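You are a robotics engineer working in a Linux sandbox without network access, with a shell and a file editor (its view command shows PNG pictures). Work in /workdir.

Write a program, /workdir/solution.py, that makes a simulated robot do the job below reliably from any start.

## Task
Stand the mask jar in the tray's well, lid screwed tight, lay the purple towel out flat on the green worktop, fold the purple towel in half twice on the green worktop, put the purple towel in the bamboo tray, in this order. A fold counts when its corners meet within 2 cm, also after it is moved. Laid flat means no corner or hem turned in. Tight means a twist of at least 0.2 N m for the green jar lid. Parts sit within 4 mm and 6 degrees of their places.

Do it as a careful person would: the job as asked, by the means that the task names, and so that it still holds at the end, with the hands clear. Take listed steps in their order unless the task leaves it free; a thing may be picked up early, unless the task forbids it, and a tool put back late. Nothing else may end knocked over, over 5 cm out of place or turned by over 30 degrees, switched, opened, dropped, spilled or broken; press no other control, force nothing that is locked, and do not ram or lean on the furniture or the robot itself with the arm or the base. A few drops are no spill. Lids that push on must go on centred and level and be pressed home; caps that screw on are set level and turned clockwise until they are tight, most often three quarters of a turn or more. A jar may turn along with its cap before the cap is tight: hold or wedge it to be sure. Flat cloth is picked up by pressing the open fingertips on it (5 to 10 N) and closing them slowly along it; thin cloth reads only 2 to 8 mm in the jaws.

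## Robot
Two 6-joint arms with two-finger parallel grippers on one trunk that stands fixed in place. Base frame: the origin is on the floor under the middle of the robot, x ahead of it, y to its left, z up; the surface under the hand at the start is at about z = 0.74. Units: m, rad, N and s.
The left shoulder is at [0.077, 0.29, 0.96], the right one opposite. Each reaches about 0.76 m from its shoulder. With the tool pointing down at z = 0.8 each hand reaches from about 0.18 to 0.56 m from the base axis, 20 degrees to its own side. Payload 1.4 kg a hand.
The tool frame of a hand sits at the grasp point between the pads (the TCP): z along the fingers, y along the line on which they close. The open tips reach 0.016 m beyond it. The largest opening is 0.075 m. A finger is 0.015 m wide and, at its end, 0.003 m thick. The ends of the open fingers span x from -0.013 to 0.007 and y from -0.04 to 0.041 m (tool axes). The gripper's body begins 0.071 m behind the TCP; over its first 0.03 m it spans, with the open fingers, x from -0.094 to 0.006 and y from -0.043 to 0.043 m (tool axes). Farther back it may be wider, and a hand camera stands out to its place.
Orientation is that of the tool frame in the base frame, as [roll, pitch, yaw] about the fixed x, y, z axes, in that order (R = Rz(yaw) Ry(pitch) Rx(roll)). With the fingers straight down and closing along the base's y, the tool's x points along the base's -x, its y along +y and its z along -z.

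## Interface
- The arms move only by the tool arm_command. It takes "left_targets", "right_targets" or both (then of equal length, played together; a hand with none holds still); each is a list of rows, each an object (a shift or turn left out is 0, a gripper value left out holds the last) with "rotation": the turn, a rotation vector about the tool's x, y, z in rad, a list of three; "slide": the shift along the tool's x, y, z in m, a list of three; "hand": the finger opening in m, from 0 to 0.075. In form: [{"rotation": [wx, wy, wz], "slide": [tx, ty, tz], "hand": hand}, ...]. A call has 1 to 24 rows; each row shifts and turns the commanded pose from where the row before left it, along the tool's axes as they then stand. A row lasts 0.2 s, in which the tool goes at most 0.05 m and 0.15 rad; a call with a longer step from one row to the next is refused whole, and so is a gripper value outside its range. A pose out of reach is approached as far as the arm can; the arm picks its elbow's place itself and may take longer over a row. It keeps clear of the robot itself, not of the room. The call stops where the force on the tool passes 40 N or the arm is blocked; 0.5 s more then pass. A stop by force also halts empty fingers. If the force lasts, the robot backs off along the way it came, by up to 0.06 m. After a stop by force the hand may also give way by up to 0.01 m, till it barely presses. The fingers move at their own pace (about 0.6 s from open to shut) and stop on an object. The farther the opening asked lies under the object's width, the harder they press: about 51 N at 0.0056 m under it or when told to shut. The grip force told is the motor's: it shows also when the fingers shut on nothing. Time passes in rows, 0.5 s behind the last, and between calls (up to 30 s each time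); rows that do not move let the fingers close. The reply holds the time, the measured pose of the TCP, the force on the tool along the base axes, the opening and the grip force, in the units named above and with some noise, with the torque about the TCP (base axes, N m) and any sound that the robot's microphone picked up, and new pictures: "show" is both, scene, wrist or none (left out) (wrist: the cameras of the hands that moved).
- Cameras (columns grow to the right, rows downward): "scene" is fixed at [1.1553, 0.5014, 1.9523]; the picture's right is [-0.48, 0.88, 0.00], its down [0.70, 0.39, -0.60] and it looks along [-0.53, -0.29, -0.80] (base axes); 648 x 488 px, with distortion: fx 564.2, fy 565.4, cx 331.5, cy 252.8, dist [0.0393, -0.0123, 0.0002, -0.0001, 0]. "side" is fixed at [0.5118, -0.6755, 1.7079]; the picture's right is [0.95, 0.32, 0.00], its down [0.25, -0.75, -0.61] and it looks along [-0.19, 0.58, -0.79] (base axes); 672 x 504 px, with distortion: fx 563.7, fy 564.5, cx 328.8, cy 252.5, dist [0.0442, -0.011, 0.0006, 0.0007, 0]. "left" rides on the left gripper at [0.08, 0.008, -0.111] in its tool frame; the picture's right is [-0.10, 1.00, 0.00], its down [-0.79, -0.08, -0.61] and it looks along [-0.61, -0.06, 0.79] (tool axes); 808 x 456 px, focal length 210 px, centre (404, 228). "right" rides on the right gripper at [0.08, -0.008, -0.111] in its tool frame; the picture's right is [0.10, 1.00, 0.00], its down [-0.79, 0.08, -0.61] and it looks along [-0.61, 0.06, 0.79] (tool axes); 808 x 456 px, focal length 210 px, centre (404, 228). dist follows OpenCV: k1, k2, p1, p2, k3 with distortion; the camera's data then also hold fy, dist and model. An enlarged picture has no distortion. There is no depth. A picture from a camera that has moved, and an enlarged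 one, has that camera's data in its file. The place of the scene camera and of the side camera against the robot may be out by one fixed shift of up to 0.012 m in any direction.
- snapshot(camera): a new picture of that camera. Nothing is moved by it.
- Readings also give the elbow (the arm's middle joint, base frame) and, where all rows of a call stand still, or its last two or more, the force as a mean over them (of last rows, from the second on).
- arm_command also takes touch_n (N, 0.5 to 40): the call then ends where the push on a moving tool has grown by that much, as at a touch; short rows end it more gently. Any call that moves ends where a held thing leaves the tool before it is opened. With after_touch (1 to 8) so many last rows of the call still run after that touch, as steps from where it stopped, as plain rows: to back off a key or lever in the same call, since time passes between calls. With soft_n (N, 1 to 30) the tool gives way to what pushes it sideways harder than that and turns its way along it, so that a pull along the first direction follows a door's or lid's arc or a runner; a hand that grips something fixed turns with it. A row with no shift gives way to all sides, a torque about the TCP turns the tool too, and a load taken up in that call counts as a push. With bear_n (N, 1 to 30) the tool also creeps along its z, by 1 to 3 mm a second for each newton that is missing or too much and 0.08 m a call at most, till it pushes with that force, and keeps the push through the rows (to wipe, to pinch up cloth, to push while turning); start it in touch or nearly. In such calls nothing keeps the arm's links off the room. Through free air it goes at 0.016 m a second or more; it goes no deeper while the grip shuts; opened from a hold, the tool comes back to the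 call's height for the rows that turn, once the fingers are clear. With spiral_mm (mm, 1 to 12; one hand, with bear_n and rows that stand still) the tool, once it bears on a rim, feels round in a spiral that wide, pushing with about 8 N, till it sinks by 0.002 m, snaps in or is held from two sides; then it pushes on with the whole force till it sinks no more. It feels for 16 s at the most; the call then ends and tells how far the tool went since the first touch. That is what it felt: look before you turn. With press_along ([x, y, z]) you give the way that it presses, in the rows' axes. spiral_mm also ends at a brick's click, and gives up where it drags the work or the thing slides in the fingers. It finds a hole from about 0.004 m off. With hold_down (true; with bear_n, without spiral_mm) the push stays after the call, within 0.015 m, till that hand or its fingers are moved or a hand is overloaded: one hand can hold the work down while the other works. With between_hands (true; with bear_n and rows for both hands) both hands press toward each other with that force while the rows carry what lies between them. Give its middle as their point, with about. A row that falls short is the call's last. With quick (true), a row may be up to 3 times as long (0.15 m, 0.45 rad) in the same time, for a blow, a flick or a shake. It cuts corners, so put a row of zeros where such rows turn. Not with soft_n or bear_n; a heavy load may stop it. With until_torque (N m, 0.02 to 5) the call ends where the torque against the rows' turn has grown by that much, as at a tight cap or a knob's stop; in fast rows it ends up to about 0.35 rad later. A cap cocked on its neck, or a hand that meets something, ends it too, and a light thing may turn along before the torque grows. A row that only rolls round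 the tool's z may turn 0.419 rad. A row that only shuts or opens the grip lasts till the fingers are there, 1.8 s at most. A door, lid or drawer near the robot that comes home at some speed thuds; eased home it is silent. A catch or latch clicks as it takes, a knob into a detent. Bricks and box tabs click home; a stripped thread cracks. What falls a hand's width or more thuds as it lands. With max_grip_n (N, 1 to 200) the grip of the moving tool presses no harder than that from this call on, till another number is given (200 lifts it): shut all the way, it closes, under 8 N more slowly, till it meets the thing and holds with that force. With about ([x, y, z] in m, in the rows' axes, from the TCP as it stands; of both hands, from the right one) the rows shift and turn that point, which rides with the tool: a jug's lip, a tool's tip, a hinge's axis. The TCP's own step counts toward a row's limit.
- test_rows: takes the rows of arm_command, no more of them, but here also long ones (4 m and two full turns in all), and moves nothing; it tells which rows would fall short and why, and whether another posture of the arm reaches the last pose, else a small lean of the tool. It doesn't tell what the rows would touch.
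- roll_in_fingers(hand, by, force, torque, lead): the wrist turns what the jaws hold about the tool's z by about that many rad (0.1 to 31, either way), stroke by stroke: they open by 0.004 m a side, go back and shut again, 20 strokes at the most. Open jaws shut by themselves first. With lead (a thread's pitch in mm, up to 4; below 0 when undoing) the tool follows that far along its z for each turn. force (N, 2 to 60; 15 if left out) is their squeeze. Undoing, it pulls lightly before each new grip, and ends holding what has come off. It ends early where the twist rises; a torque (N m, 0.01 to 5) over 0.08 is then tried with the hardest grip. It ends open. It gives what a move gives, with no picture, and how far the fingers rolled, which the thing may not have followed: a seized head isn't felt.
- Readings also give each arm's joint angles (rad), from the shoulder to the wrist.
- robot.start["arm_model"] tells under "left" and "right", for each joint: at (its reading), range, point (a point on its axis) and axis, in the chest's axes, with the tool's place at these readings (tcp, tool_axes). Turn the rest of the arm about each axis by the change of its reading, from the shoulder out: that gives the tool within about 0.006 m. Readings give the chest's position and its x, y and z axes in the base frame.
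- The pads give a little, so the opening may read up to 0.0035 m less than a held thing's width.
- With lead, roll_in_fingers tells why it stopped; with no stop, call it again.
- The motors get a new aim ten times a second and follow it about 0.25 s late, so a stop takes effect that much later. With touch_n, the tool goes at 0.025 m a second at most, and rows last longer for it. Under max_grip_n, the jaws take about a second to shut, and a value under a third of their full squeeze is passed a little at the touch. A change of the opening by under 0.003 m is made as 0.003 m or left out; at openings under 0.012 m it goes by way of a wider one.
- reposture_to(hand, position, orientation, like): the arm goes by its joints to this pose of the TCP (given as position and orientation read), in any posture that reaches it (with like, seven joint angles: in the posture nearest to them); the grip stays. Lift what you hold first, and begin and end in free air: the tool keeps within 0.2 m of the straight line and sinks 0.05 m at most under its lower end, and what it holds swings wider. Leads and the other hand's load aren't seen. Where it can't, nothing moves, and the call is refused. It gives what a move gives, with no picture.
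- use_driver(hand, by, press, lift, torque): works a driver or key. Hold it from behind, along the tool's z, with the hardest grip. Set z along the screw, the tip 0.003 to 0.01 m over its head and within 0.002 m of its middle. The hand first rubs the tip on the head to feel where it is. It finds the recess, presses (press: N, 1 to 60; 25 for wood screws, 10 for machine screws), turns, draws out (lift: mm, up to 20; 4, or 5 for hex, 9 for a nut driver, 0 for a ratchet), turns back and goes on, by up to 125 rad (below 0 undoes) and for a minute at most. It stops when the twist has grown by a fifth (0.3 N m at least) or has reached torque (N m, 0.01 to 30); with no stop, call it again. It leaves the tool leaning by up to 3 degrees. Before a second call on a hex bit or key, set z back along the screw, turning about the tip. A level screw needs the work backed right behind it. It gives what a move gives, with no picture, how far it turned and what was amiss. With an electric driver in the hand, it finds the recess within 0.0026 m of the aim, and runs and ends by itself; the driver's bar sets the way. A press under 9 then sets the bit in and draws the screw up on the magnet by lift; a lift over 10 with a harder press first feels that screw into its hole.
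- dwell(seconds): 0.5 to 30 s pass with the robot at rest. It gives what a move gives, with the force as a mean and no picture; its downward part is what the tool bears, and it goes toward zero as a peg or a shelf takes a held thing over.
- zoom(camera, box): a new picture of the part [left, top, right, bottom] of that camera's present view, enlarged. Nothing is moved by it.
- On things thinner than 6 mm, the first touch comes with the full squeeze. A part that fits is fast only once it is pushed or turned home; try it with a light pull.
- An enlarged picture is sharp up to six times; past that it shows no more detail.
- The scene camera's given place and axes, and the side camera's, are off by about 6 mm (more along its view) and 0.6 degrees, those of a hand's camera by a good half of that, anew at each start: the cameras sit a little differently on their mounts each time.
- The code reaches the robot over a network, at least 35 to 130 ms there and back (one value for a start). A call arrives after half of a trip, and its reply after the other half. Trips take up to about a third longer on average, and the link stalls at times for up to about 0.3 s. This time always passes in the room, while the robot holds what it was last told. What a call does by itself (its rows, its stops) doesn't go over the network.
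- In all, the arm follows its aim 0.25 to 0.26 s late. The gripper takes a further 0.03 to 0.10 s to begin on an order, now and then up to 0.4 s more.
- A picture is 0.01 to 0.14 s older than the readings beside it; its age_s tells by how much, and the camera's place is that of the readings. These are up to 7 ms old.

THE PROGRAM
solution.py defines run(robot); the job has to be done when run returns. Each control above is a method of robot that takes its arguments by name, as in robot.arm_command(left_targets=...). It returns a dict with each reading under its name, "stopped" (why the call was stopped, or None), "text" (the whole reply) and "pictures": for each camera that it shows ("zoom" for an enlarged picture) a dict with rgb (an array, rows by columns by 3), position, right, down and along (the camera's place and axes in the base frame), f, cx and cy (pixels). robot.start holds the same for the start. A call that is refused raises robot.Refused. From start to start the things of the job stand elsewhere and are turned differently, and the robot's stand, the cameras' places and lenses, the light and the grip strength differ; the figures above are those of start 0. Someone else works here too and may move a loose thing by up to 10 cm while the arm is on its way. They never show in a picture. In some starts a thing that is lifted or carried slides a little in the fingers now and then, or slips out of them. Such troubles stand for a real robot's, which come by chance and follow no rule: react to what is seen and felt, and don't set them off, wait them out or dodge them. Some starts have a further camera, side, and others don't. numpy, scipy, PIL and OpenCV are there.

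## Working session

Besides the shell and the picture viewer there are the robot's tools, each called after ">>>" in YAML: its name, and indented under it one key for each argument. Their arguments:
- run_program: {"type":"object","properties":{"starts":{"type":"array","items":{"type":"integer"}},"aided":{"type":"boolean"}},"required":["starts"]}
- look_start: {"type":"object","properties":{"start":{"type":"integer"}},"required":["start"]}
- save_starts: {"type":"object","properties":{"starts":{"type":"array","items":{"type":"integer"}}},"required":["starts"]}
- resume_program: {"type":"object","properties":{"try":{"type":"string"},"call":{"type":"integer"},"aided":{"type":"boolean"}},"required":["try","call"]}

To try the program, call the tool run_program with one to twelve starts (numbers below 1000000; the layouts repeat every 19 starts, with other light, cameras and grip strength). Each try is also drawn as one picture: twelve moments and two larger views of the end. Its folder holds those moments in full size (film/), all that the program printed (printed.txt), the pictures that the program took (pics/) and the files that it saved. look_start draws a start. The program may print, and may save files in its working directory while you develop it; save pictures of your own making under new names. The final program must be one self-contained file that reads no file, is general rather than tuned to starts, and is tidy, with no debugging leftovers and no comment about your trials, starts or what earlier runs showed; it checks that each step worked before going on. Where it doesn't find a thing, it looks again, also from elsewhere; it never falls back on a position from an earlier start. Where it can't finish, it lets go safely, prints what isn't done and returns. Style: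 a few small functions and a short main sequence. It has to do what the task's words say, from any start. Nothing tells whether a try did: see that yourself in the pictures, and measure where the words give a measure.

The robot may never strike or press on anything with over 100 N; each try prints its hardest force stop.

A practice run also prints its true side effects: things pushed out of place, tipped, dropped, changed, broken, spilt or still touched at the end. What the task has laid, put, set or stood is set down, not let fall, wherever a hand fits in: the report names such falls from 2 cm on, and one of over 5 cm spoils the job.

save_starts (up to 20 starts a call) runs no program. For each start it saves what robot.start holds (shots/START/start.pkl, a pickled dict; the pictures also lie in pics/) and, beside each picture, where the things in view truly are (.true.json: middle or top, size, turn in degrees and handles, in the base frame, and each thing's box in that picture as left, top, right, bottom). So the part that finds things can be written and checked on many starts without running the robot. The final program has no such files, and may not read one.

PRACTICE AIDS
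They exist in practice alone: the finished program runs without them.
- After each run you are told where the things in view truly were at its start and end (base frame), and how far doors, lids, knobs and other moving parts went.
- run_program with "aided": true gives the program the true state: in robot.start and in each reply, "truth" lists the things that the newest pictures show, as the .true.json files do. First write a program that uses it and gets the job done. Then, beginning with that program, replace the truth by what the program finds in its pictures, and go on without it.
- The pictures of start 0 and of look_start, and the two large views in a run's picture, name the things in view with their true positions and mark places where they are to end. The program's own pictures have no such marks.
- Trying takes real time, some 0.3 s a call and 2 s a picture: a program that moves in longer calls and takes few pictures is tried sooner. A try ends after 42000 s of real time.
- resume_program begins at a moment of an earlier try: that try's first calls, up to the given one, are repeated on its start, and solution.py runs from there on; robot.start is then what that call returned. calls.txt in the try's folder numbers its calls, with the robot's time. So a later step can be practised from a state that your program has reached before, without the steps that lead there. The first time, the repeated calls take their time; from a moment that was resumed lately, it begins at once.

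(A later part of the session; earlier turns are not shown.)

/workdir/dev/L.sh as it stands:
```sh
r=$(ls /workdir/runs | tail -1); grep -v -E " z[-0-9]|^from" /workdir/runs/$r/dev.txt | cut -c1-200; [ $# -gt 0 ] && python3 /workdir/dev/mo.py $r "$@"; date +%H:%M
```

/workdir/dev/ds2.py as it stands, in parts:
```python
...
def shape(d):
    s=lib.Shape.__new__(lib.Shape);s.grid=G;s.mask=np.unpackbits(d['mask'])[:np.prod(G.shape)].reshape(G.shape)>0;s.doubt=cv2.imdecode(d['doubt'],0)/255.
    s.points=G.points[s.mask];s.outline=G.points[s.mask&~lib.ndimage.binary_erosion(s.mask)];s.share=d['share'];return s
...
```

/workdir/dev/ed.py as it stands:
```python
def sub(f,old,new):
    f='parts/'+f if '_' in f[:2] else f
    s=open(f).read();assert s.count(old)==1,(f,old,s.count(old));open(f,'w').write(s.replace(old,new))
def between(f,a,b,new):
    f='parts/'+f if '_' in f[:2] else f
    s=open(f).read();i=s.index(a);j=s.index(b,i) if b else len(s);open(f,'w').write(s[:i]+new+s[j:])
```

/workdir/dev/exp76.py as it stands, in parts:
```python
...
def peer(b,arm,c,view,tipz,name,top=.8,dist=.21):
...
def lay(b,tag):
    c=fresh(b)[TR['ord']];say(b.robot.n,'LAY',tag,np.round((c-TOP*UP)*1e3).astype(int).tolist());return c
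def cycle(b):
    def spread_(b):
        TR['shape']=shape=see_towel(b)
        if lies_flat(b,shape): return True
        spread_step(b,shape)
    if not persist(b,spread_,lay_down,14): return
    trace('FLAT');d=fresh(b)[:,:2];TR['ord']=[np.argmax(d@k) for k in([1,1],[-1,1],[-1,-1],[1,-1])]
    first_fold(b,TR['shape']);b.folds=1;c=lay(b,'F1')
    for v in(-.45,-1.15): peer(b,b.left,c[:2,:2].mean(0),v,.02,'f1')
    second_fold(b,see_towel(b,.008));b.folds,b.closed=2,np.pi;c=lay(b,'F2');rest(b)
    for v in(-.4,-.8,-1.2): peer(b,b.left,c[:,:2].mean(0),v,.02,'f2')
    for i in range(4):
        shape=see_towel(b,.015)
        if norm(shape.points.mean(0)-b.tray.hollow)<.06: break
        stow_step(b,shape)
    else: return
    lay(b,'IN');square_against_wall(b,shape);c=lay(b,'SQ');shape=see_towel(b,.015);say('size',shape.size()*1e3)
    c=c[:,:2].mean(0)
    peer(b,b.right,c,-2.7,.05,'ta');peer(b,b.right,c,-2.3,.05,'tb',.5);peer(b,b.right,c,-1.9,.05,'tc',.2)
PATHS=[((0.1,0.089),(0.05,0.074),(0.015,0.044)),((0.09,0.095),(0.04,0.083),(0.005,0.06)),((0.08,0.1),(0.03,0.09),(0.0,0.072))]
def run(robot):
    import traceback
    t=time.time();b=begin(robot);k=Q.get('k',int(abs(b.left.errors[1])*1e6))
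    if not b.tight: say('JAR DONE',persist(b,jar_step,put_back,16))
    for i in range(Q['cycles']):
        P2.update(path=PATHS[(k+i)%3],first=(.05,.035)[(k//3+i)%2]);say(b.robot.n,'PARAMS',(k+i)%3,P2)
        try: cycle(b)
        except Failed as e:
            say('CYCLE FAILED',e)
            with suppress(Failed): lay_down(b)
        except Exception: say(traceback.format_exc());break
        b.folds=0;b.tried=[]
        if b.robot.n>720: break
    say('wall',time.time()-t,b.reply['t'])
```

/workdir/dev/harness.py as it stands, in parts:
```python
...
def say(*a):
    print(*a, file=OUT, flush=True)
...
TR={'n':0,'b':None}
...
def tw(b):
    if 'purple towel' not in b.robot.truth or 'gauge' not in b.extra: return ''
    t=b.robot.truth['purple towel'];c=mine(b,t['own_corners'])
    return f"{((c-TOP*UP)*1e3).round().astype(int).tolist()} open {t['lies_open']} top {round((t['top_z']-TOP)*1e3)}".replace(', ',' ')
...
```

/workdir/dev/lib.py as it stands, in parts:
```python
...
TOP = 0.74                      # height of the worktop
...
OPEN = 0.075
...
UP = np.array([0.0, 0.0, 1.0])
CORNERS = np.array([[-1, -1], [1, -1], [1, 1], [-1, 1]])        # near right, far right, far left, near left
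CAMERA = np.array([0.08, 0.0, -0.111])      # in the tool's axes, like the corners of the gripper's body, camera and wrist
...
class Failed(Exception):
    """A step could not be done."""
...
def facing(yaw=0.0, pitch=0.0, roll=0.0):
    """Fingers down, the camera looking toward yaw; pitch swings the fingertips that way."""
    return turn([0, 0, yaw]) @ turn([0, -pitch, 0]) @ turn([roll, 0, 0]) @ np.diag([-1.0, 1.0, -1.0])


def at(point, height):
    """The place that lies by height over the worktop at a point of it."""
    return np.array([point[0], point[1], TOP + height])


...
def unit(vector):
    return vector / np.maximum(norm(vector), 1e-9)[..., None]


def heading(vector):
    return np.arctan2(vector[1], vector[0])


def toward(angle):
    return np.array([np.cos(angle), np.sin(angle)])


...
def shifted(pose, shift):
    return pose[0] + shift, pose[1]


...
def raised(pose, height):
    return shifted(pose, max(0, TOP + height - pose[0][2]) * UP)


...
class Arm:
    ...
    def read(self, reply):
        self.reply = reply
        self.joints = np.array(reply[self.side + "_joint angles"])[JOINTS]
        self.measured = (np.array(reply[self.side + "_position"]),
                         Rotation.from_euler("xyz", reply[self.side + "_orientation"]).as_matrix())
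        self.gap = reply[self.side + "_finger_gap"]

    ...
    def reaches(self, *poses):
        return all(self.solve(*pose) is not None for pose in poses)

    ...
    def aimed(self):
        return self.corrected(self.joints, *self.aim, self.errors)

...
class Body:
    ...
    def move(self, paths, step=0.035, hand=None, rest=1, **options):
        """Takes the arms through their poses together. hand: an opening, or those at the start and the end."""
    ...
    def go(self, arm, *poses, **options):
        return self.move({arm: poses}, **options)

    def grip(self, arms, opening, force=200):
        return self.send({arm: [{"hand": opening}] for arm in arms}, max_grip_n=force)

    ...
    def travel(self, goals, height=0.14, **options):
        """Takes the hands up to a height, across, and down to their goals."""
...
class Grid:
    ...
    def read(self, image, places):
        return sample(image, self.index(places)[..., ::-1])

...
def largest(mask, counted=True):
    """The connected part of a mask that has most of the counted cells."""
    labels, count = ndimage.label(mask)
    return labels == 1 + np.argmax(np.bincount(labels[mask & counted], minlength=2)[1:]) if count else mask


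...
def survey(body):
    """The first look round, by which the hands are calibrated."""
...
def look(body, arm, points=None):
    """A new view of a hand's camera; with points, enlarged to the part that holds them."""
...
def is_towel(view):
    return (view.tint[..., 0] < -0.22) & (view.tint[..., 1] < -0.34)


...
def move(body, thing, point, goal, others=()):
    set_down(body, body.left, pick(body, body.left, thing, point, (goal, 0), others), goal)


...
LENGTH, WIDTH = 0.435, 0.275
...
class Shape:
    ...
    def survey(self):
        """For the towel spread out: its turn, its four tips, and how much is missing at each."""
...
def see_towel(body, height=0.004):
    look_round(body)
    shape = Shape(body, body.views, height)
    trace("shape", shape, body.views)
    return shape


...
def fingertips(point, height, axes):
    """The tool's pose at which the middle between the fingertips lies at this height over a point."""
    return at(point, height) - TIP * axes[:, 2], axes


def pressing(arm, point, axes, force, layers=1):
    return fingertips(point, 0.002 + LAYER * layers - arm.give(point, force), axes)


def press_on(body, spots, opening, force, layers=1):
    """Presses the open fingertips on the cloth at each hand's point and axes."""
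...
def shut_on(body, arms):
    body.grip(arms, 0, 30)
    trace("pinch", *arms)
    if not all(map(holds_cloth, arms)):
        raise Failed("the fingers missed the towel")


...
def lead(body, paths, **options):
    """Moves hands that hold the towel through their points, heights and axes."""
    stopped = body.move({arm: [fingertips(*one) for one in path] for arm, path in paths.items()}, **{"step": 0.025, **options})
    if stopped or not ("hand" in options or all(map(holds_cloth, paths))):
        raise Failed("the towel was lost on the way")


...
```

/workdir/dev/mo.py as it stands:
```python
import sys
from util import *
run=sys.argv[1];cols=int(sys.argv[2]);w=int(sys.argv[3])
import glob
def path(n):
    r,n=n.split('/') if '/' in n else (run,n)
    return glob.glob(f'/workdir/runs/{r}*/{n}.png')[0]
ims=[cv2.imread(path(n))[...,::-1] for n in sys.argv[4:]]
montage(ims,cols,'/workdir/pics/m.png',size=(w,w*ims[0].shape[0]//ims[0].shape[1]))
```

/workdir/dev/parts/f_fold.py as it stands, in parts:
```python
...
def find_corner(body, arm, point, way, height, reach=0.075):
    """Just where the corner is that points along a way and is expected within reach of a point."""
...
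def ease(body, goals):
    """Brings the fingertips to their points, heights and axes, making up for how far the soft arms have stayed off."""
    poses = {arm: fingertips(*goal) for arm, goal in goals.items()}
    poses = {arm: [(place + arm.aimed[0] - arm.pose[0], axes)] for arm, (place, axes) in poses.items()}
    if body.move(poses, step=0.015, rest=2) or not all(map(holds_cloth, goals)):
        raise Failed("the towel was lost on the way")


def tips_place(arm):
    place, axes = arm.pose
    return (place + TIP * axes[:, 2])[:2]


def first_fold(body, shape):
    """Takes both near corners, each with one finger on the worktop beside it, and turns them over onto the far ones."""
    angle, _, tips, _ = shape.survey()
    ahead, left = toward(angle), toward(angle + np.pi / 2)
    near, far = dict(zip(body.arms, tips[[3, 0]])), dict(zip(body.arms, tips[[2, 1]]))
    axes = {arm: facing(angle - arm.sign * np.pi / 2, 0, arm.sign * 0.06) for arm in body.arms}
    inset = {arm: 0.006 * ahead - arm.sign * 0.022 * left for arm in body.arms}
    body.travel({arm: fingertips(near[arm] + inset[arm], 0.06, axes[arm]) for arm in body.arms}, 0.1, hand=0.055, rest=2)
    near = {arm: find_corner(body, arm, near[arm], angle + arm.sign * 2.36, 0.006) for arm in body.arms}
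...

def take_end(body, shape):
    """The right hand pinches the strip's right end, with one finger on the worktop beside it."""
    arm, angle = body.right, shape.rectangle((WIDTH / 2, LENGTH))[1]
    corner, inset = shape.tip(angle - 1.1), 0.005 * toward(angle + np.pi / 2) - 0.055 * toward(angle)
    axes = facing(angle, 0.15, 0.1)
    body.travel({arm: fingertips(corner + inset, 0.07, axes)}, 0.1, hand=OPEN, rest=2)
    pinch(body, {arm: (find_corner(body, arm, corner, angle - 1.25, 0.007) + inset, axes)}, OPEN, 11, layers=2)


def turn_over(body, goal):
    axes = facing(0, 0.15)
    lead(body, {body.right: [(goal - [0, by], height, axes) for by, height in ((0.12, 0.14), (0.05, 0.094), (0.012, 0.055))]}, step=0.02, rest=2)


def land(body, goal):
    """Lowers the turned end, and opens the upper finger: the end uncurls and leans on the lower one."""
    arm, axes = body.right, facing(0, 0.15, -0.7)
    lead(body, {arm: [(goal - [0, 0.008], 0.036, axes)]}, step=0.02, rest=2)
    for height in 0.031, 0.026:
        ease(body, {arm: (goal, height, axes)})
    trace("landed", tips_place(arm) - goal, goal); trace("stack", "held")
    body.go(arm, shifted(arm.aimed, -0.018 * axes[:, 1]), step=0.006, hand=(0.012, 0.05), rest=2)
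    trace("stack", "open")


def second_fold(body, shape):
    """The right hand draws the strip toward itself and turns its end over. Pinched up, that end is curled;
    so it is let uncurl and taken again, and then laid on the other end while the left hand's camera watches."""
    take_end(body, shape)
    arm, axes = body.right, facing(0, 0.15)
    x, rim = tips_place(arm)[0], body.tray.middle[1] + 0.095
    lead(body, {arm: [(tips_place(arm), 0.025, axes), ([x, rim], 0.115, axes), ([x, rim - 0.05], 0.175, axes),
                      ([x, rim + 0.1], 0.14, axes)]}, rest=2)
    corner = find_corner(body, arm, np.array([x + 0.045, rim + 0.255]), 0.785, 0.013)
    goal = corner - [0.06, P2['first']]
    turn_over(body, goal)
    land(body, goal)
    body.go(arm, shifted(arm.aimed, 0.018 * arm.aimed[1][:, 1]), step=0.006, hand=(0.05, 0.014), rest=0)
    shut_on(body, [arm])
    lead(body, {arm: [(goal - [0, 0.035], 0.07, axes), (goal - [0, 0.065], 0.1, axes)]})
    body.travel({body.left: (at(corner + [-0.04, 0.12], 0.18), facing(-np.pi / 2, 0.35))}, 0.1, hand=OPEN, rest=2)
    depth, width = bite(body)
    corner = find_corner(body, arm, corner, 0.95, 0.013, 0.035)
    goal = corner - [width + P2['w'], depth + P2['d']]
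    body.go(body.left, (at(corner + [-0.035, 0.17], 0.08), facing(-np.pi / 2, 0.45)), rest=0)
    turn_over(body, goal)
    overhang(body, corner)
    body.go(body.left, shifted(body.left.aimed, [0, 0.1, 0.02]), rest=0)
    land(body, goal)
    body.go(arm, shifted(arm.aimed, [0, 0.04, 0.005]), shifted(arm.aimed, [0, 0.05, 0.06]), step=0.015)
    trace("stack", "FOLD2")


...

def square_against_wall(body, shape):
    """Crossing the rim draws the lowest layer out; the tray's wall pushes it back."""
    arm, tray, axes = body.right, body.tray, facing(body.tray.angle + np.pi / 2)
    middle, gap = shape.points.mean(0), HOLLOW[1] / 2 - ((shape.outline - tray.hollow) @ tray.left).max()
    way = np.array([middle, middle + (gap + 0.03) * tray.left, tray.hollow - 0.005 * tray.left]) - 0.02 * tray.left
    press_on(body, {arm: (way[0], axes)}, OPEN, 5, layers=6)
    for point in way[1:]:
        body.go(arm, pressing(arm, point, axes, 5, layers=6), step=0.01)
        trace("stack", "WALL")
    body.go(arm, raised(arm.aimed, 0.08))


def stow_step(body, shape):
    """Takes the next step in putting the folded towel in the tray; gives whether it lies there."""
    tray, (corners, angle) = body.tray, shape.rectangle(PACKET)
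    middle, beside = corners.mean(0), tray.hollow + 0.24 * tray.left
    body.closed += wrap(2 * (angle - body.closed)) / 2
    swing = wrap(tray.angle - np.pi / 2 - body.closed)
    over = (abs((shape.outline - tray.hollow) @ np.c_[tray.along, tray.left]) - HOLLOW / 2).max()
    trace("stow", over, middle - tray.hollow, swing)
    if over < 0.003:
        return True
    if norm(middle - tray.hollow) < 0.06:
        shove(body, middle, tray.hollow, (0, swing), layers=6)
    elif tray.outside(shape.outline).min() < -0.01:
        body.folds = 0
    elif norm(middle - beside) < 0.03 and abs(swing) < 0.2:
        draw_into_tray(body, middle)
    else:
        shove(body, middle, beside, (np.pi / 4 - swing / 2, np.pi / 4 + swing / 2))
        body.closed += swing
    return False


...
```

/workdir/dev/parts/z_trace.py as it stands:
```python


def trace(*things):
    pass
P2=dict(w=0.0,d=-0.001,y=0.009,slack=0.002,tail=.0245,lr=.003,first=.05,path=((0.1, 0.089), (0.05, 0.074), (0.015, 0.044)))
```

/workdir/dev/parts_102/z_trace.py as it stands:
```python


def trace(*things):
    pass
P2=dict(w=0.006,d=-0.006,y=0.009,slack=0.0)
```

View /workdir/pics/m.png

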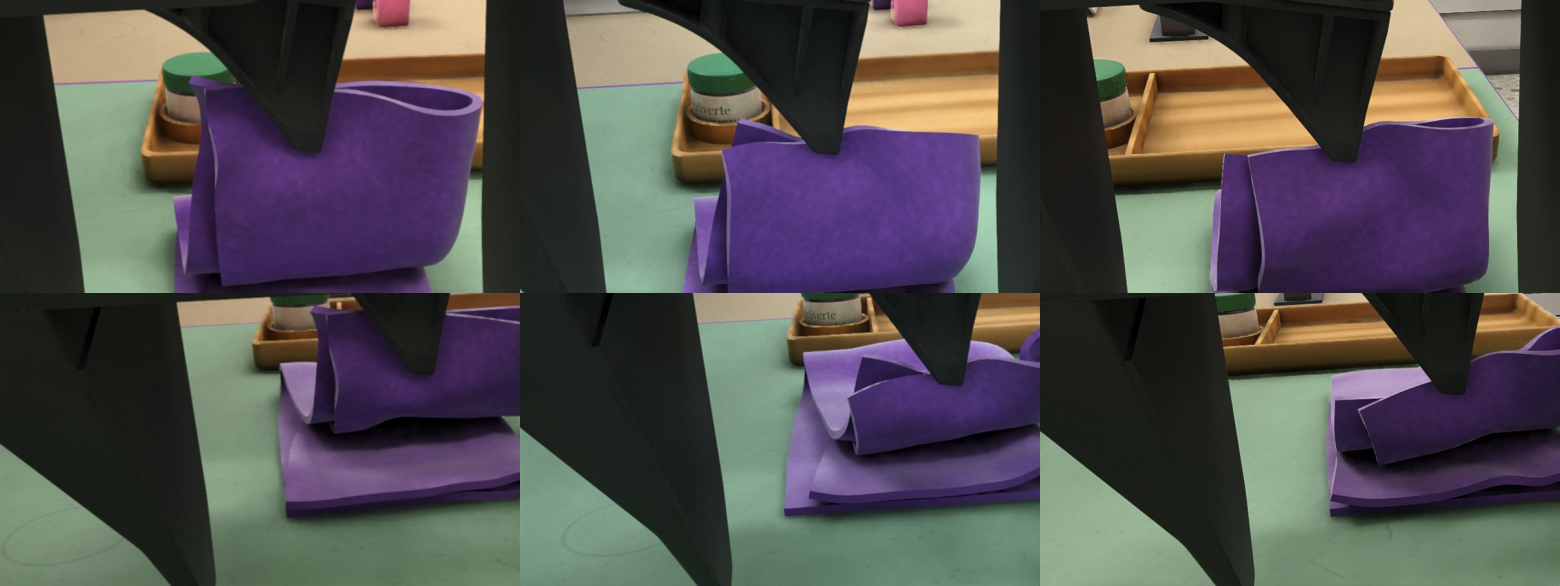

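```bash
cd /workdir/dev; cat > e_.py <<'E'
from ed import *
between('f_fold.py','def first_fold(','def take_end(','''def take_near_edge(body, shape):
    """Pinches both near corners, each with one finger on the worktop beside it.
    Gives how far to the left of the edge's middle each hand holds it."""
    angle, _, tips, _ = shape.survey()
    left, near = toward(angle + np.pi / 2), dict(zip(body.arms, tips[[3, 0]]))
    axes = {arm: facing(angle - arm.sign * np.pi / 2, 0, arm.sign * 0.06) for arm in body.arms}
    inset = {arm: 0.006 * toward(angle) - arm.sign * 0.022 * left for arm in body.arms}
    body.travel({arm: fingertips(near[arm] + inset[arm], 0.06, axes[arm]) for arm in body.arms}, 0.1, hand=0.055, rest=2)
    near = {arm: find_corner(body, arm, near[arm], angle + arm.sign * 2.36, 0.006) for arm in body.arms}
    press_on(body, {arm: (near[arm] + inset[arm], axes[arm]) for arm in body.arms}, 0.055, 8)
    held = {arm: (tips_place(arm) - sum(near.values()) / 2) @ left for arm in body.arms}
    shut_on(body, body.arms)
    return held


def first_fold(body, shape):
    """Draws the towel nearer, and carries its near edge over till the crease has rolled to the middle.
    The upper half is set a little to the left, since the second fold will draw it to the right."""
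    held, x, y = take_near_edge(body, shape), max(0.46, body.worktop.near + 0.2), shape.points[:, 1].mean()
    lead(body, {arm: [(point, height, facing(-arm.sign * np.pi / 2)) for point, height in (
        (tips_place(arm), 0.025), ([x - 0.2, y + held[arm]], 0.095))] for arm in body.arms}, rest=2)
    far, behind = {arm: np.array([x, y + arm.sign * LENGTH / 2]) for arm in body.arms}, dict.fromkeys(body.arms, 0.052)
    for step in range(3):
        far = {arm: find_corner(body, arm, far[arm], arm.sign * 0.785, 0.005) for arm in body.arms}
        trace("far", tw(body))
        left = unit(far[body.left] - far[body.right])
        ahead, goals = left[::-1] * [1, -1], {}
        for arm in body.arms:
            if step:
                crease = find_corner(body, arm, far[arm] - WIDTH / 2 * ahead, arm.sign * 2.6, 0.006)
                trace("crease", (far[arm] - crease) @ ahead, behind[arm])
                behind[arm] -= np.clip(1.7 * ((far[arm] - crease) @ ahead - P2['c1']), 0, 0.025)
            place = sum(far.values()) / 2 + (held[arm] + P2['y'] - arm.sign * P2['slack']) * left - behind[arm] * ahead
            goals[arm] = place, facing(heading(-arm.sign * left))
        if not step:
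            lead(body, {arm: [(place - by * ahead, height, axes) for by, height in ((0.08, 0.089), (0.035, 0.068), (0.01, 0.05))]
                        for arm, (place, axes) in goals.items()}, step=0.02, rest=2)
        ease(body, {arm: (place, 0.045, axes) for arm, (place, axes) in goals.items()})
    trace("creases", far, ahead)
    ease(body, {arm: (place + P2['land'] * ahead, 0.029, axes) for arm, (place, axes) in goals.items()})
    trace("landed", *(tips_place(arm) - goals[arm][0] for arm in body.arms), tw(body))
    body.grip(body.arms, OPEN)
    trace("pairs", "open")
    body.move({arm: [shifted(arm.aimed, [*(0.04 * ahead), height]) for height in (0, 0.06)] for arm in body.arms}, step=0.015)
    trace("pairs", "FOLD1")


def look_level(body, point, yaw, distance=0.21, height=0.04):
    """The left hand's camera looks toward a point from just over the worktop."""
    axes = facing(yaw, 0.8)
    body.travel({body.left: (at(point - distance * toward(yaw), 0.05) - axes @ CAMERA, axes)}, 0.07, hand=OPEN, rest=2)
    return look(body, body.left, [at(point + 0.035 * corner, level) for corner in CORNERS for level in (0, height)])


def profile(view, y):
    """How far forward and how high the cloth is that a view shows, taking it to lie in the upright plane at y."""
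    rays = view.rays(np.argwhere(largest(ndimage.binary_opening(is_towel(view) & view.clear, iterations=2)))[:, ::-1])
    return (view.place + rays * (y - view.place[1]) / rays[:, 1:2] - TOP * UP).T[::2]


def overhang(body, corner):
    """How far forward of a corner the end in the right hand reaches."""
    view = look_level(body, corner, -1.45, 0.25, 0.11)
    (x, height), (lower_x, lower_height) = profile(view, tips_place(body.right)[1]), profile(view, corner[1])
    beyond = max(x[height > 0.058], default=1) - max(lower_x[lower_height < 0.016], default=0)
    trace("beyond", beyond, view)
    if abs(beyond) > 0.04:
        raise Failed("the towel's ends were not seen together")
    return beyond


''')
between('f_fold.py','def turn_over(','def land(','''def turn_over(body, goal):
    axes = facing(0, 0.15)
    lead(body, {body.right: [(goal - [0, by], height, axes) for by, height in ((0.05, 0.094), (0.012, 0.055))]}, step=0.02, rest=2)


''')
between('f_fold.py','''    goal = corner - [0.06, P2['first']]''','''    body.go(arm, shifted(arm.aimed, [0, 0.04, 0.005])''','''    goal = corner - [0.06, 0.05]
    turn_over(body, goal)
    land(body, goal)
    body.go(arm, shifted(arm.aimed, 0.018 * arm.aimed[1][:, 1]), step=0.006, hand=(0.05, 0.014), rest=0)
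    shut_on(body, [arm])
    ease(body, {arm: (goal, 0.055, axes)})
    for step in range(2):
        corner = find_corner(body, arm, corner, 0.95, 0.013, 0.035)
        length = (corner - find_corner(body, arm, corner - [0, LENGTH / 2], -1.2, 0.015))[1]
        trace("crease2", length, goal - corner, tw(body))
        goal = goal + [-overhang(body, corner) if step else 0, np.clip(1.7 * (length - P2['c2']), 0, 0.03)]
        ease(body, {arm: (goal, 0.055, axes)})
    trace("creases2", corner)
    body.go(body.left, shifted(body.left.aimed, [0, 0.1, 0.06]), rest=0)
    land(body, goal + [0, 0.012])
''')
open('parts/z_trace.py','w').write('''

def trace(*things):
    pass
P2=dict(y=0.008,slack=0.0,c1=.135,c2=.215,land=.009)
''')
s=open('exp76.py').read()
s=s.replace("P2.update(path=PATHS[(k+i)%3],first=(.05,.035)[(k//3+i)%2])","P2.update(PATHS[(k+i)%3])")
import re
s=re.sub(r"PATHS=.*","""PATHS=[dict(c1=.135),dict(c1=.137),dict(c1=.133)]
_t9=trace
def trace(tag,*a):
    b=TR['b']
    if tag=='creases':
        say(b.robot.n,tag,[round((find_corner(b,m,a[0][m],m.sign*.785,.005)-find_corner(b,m,a[0][m]-WIDTH/2*a[1],m.sign*2.6,.006))@a[1]*1e3,1).item() for m in b.arms])
    elif tag=='creases2':
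        c=find_corner(b,b.right,a[0],.95,.013,.035);say(b.robot.n,tag,round((c-find_corner(b,b.right,c-[0,LENGTH/2],-1.2,.015))[1]*1e3,1),tw(b))
    elif tag=='crease': say(b.robot.n,tag,np.array(a)*1e3)
    elif tag=='crease2': say(b.robot.n,tag,np.r_[a[0],a[1]]*1e3,a[2])
    else: _t9(tag,*a)""",s,count=1)
s=s.replace("    for v in(-.45,-1.15): peer(b,b.left,c[:2,:2].mean(0),v,.02,'f1')\n","")
s=s.replace("peer(b,b.right,c,-2.7,.05,'ta');peer(b,b.right,c,-2.3,.05,'tb',.5);peer(b,b.right,c,-1.9,.05,'tc',.2)","peer(b,b.right,c,-2.95,.06,'ta',.6);peer(b,b.right,c,-2.45,.06,'tb',.3);peer(b,b.right,c,-1.95,.06,'tc',.1,.17)")
open('exp76.py','w').write(s)
E
python3 e_.py; python3 q.py exp76.py "cycles=1,k=0"
```

```text
(no output)
```

>>> resume_program:
  try: "102_start9"
  call: 244
  aided: true

```text
start 9: the program ran to its end; ended at 610 s after 160 calls; force stops 0; side effects: none; picture: runs/113_start9/film.png
truly, at the start (base frame, m): mask jar middle [0.371, 0.307, 0.764], turned 146.0 degrees; green jar lid middle [0.294, 0.088, 0.747], turned -149.0 degrees; purple towel middle [0.428, 0.023, 0.763], its own corners [[0.337, -0.041, 0.743], [0.503, -0.078, 0.743], [0.504, 0.11, 0.756], [0.35, -0.041, 0.781]], 26% lying open; green worktop top [0.485, -0.062, 0.74], turned -90.0 degrees; tray top [0.351, -0.397, 0.745], turned -90.0 degrees; bamboo tray middle [0.387, -0.397, 0.753], turned -90.0 degrees; tester wipe middle [0.454, 0.467, 0.804], its own corners [[0.423, 0.5, 0.803], [0.425, 0.44, 0.803], [0.485, 0.434, 0.803], [0.483, 0.494, 0.803]], 100% lying open; compact lid middle [0.355, 0.52, 0.814], turned to -0.0 degrees (shut 0.0, open 115.0); blush compact middle [0.355, 0.52, 0.805], turned -90.0 degrees
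truly, at the end (base frame, m): mask jar middle [0.519, -0.397, 0.769], turned 6.0 degrees; green jar lid middle [0.519, -0.397, 0.791], turned -111.0 degrees; purple towel middle [0.353, -0.397, 0.758], its own corners [[0.244, -0.337, 0.759], [0.257, -0.333, 0.767], [0.261, -0.327, 0.748], [0.258, -0.332, 0.754]], 26% lying open; green worktop top [0.485, -0.062, 0.74], turned -90.0 degrees; tray top [0.35, -0.397, 0.745], turned -90.0 degrees; bamboo tray middle [0.386, -0.397, 0.753], turned -90.0 degrees; compact lid middle [0.355, 0.52, 0.814], turned to -0.0 degrees (shut 0.0, open 115.0); blush compact middle [0.355, 0.52, 0.805], turned -90.0 degrees; tester wipe middle [0.454, 0.467, 0.804], its own corners [[0.423, 0.5, 0.803], [0.425, 0.44, 0.803], [0.485, 0.434, 0.803], [0.483, 0.494, 0.803]], 100% lying open; stray mascara middle [0.445, 0.58, 0.86], turned 0.0 degrees; tester brush middle [0.388, 0.637, 0.808], turned 86.0 degrees; tester brush middle [0.388, 0.677, 0.808], turned 86.0 degrees; glass cloth middle [0.588, 0.538, 0.803], its own corners [[0.509, 0.61, 0.804], [0.517, 0.462, 0.803], [0.664, 0.467, 0.803], [0.656, 0.615, 0.803]], 100% lying open; pink scent flask middle [0.325, -0.683, 0.774], turned -85.0 degrees
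truly, parts that move: compact lid turns from 0 (shut) to 115 (open) degrees: -0 at the start, -0 to -0 on the way, -0 at the end
```

```bash
cd /workdir/dev; bash L.sh | grep -v -E "corner|shape"; ls /workdir/runs/113_start9/[lt]*.png | xargs -n1 basename | tr '\n' ' '
```

```text
244 PARAMS 0 {'y': 0.008, 'slack': 0.0, 'c1': 0.135, 'c2': 0.215, 'land': 0.009}
247 survey 0 [1.7 2.1 6.6 2.5] [42.  23.5]
247 FLAT
256 pinch l [340 216 17] [0.1 0.0 -1.57] Fz 2.3 gap 4.6 r [331 -165 18] [0.09 -0.0 1.57] Fz 3.3 gap 4.3
261 far [[265 -188 97] [474 -192 3] [471 243 3] [265 235 95]] open 0.84 top 111
267 far [[418 -178 48] [474 -192 3] [472 243 3] [415 246 45]] open 0.53 top 61
269 crease [140.  52.]
271 crease [138.6  52. ]
276 far [[423 -179 47] [474 -192 3] [473 243 3] [428 245 47]] open 0.51 top 62
278 crease [135.3  43.5]
280 crease [136.2  45.9]
281 creases [135.0, 133.7]
290 landed [5.8 0.6] [ 8.6 -1.4] [[434 -180 31] [474 -192 3] [474 243 3] [433 247 33]] open 0.5 top 48
292 open top-bottom R/L [9, 13] z [3, 15] [0, 7] z [3, 15] at [474, -193] [474, 250]
294 FOLD1 top-bottom R/L [9, 13] z [3, 15] [0, 7] z [3, 15] at [474, -193] [474, 250]
295 LAY F1 [[474, 243, 3], [474, 250, 15], [483, -180, 15], [474, -193, 3]]
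304 pinch r [421 -177 19] [0.17 0.15 -0.0] Fz 8.9 gap 6.5
311 landed [-0.4 -0.1] [411.5 -73.1]
312 held at [459, -52] along [20, 26, -1, -44] across [-12, -12, -10, 33] z [3, 12, 38, 51] spread 83
314 open at [470, -38] along [7, 13, -6, -15] across [-1, -2, -2, 5] z [3, 11, 31, 36] spread 29
316 pinch r [410 -63 41] [0.19 -0.64 -0.01] Fz 0.9 gap 5.4
321 crease2 [223.3 -64.1 -51.5] [[471 -68 67] [466 -80 68] [472 -31 3] [472 -24 13]] open 0.27 top 78
326 crease2 [219.8 -62.  -47.5] [[477 -56 78] [471 -67 80] [473 -23 3] [473 -16 14]] open 0.27 top 89
329 beyond 4.7 true 3.9
332 creases2 217.0 [[471 -45 77] [466 -57 78] [471 -15 3] [471 -9 14]] open 0.26 top 86
338 landed [2.7 0.7] [406.8 -38.9]
339 held at [466, -20] along [5, 11, 3, -19] across [-5, -5, 3, 6] z [3, 11, 43, 51] spread 32
341 open at [467, -15] along [-1, 5, 3, -7] across [-4, -5, 2, 6] z [3, 11, 33, 41] spread 16
343 FOLD2 at [466, -9] along [-7, 0, 9, -3] across [-4, -5, 5, 5] z [3, 10, 15, 23] spread 18
344 LAY F2 [[471, -16, 3], [472, -9, 10], [462, 0, 15], [462, -12, 23]]
361 stow 0.32 [ 73.  289.5] 1.57
367 SHOVED at [243, -96] along [-7, -1, 9, -2] across [-3, -5, 3, 6] z [3, 9, 14, 23] spread 17
370 stow 0.22 [ 10. 235.] -4.371e-08
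373 pinch r [318 -213 23] [0.0 0.21 -0.0] Fz 9.9 gap 13.5
374 drawn r [316 -432 53] [0.0 0.01 -0.11] Fz 0.2 gap 10.3
377 END at [243, -330] along [-6, -3, 11, -1] across [-15, 2, 8, 4] z [8, 14, 19, 27] spread 28
381 LAY IN [[249, -315, 8], [247, -332, 14], [233, -338, 19], [245, -334, 27]]
385 WALL at [242, -313] along [-6, -3, 11, -2] across [-1, -1, 3, -1] z [8, 14, 19, 27] spread 17
387 WALL at [238, -335] along [-6, -4, 11, -1] across [-6, -1, 5, 1] z [8, 14, 19, 27] spread 19
389 LAY SQ [[244, -329, 8], [241, -334, 14], [227, -339, 19], [240, -335, 27]]
size [148.6 232.5]
wall 418.155127286911 609.8
08:29
l329.png ta_395.png tb_399.png tc_403.png 
```

```bash
cd /workdir/dev; cat > e_.py <<'E'
from ed import *
sub('f_fold.py',"[-overhang(body, corner) if step else 0,","[P2['over'] - overhang(body, corner) if step else 0,")
between('f_fold.py','def square_against_wall(','def stow_step(','''def square_against_wall(body, shape, way, wall):
    """Crossing the rim draws the lowest layer out; the tray's wall pushes it back."""
    arm, tray, axes = body.right, body.tray, facing(body.tray.angle + np.pi / 2)
    middle, gap = shape.points.mean(0), wall - ((shape.outline - tray.hollow) @ way).max()
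    way = np.array([middle, middle + (gap + 0.03) * way, tray.hollow - 0.005 * way]) - 0.02 * tray.left
    press_on(body, {arm: (way[0], axes)}, OPEN, 5, layers=6)
    for point in way[1:]:
        body.go(arm, pressing(arm, point, axes, 5, layers=6), step=0.01)
        trace("stack", "WALL")
    body.go(arm, raised(arm.aimed, 0.08))


''')
sub('z_trace.py',"c2=.215","c2=.219,over=.007")
s=open('exp76.py').read()
s=s.replace("square_against_wall(b,shape);c=lay(b,'SQ');shape=see_towel(b,.015);","square_against_wall(b,shape,b.tray.left,.09);c=lay(b,'SQ');shape=see_towel(b,.015);square_against_wall(b,shape,-b.tray.along,.125);c=lay(b,'SQ2');shape=see_towel(b,.015);")
s=s.replace("P2.update(PATHS[(k+i)%3])","P2.update(PATHS[(k+i)%3],slack=(.001,.004)[(k//3+i)%2])")
open('exp76.py','w').write(s)
E
python3 e_.py; python3 q.py exp76.py "cycles=3"; python3 mo.py 113_start9 4 400 l329 ta_395 tb_399 tc_403
```

```text
(no output)
```

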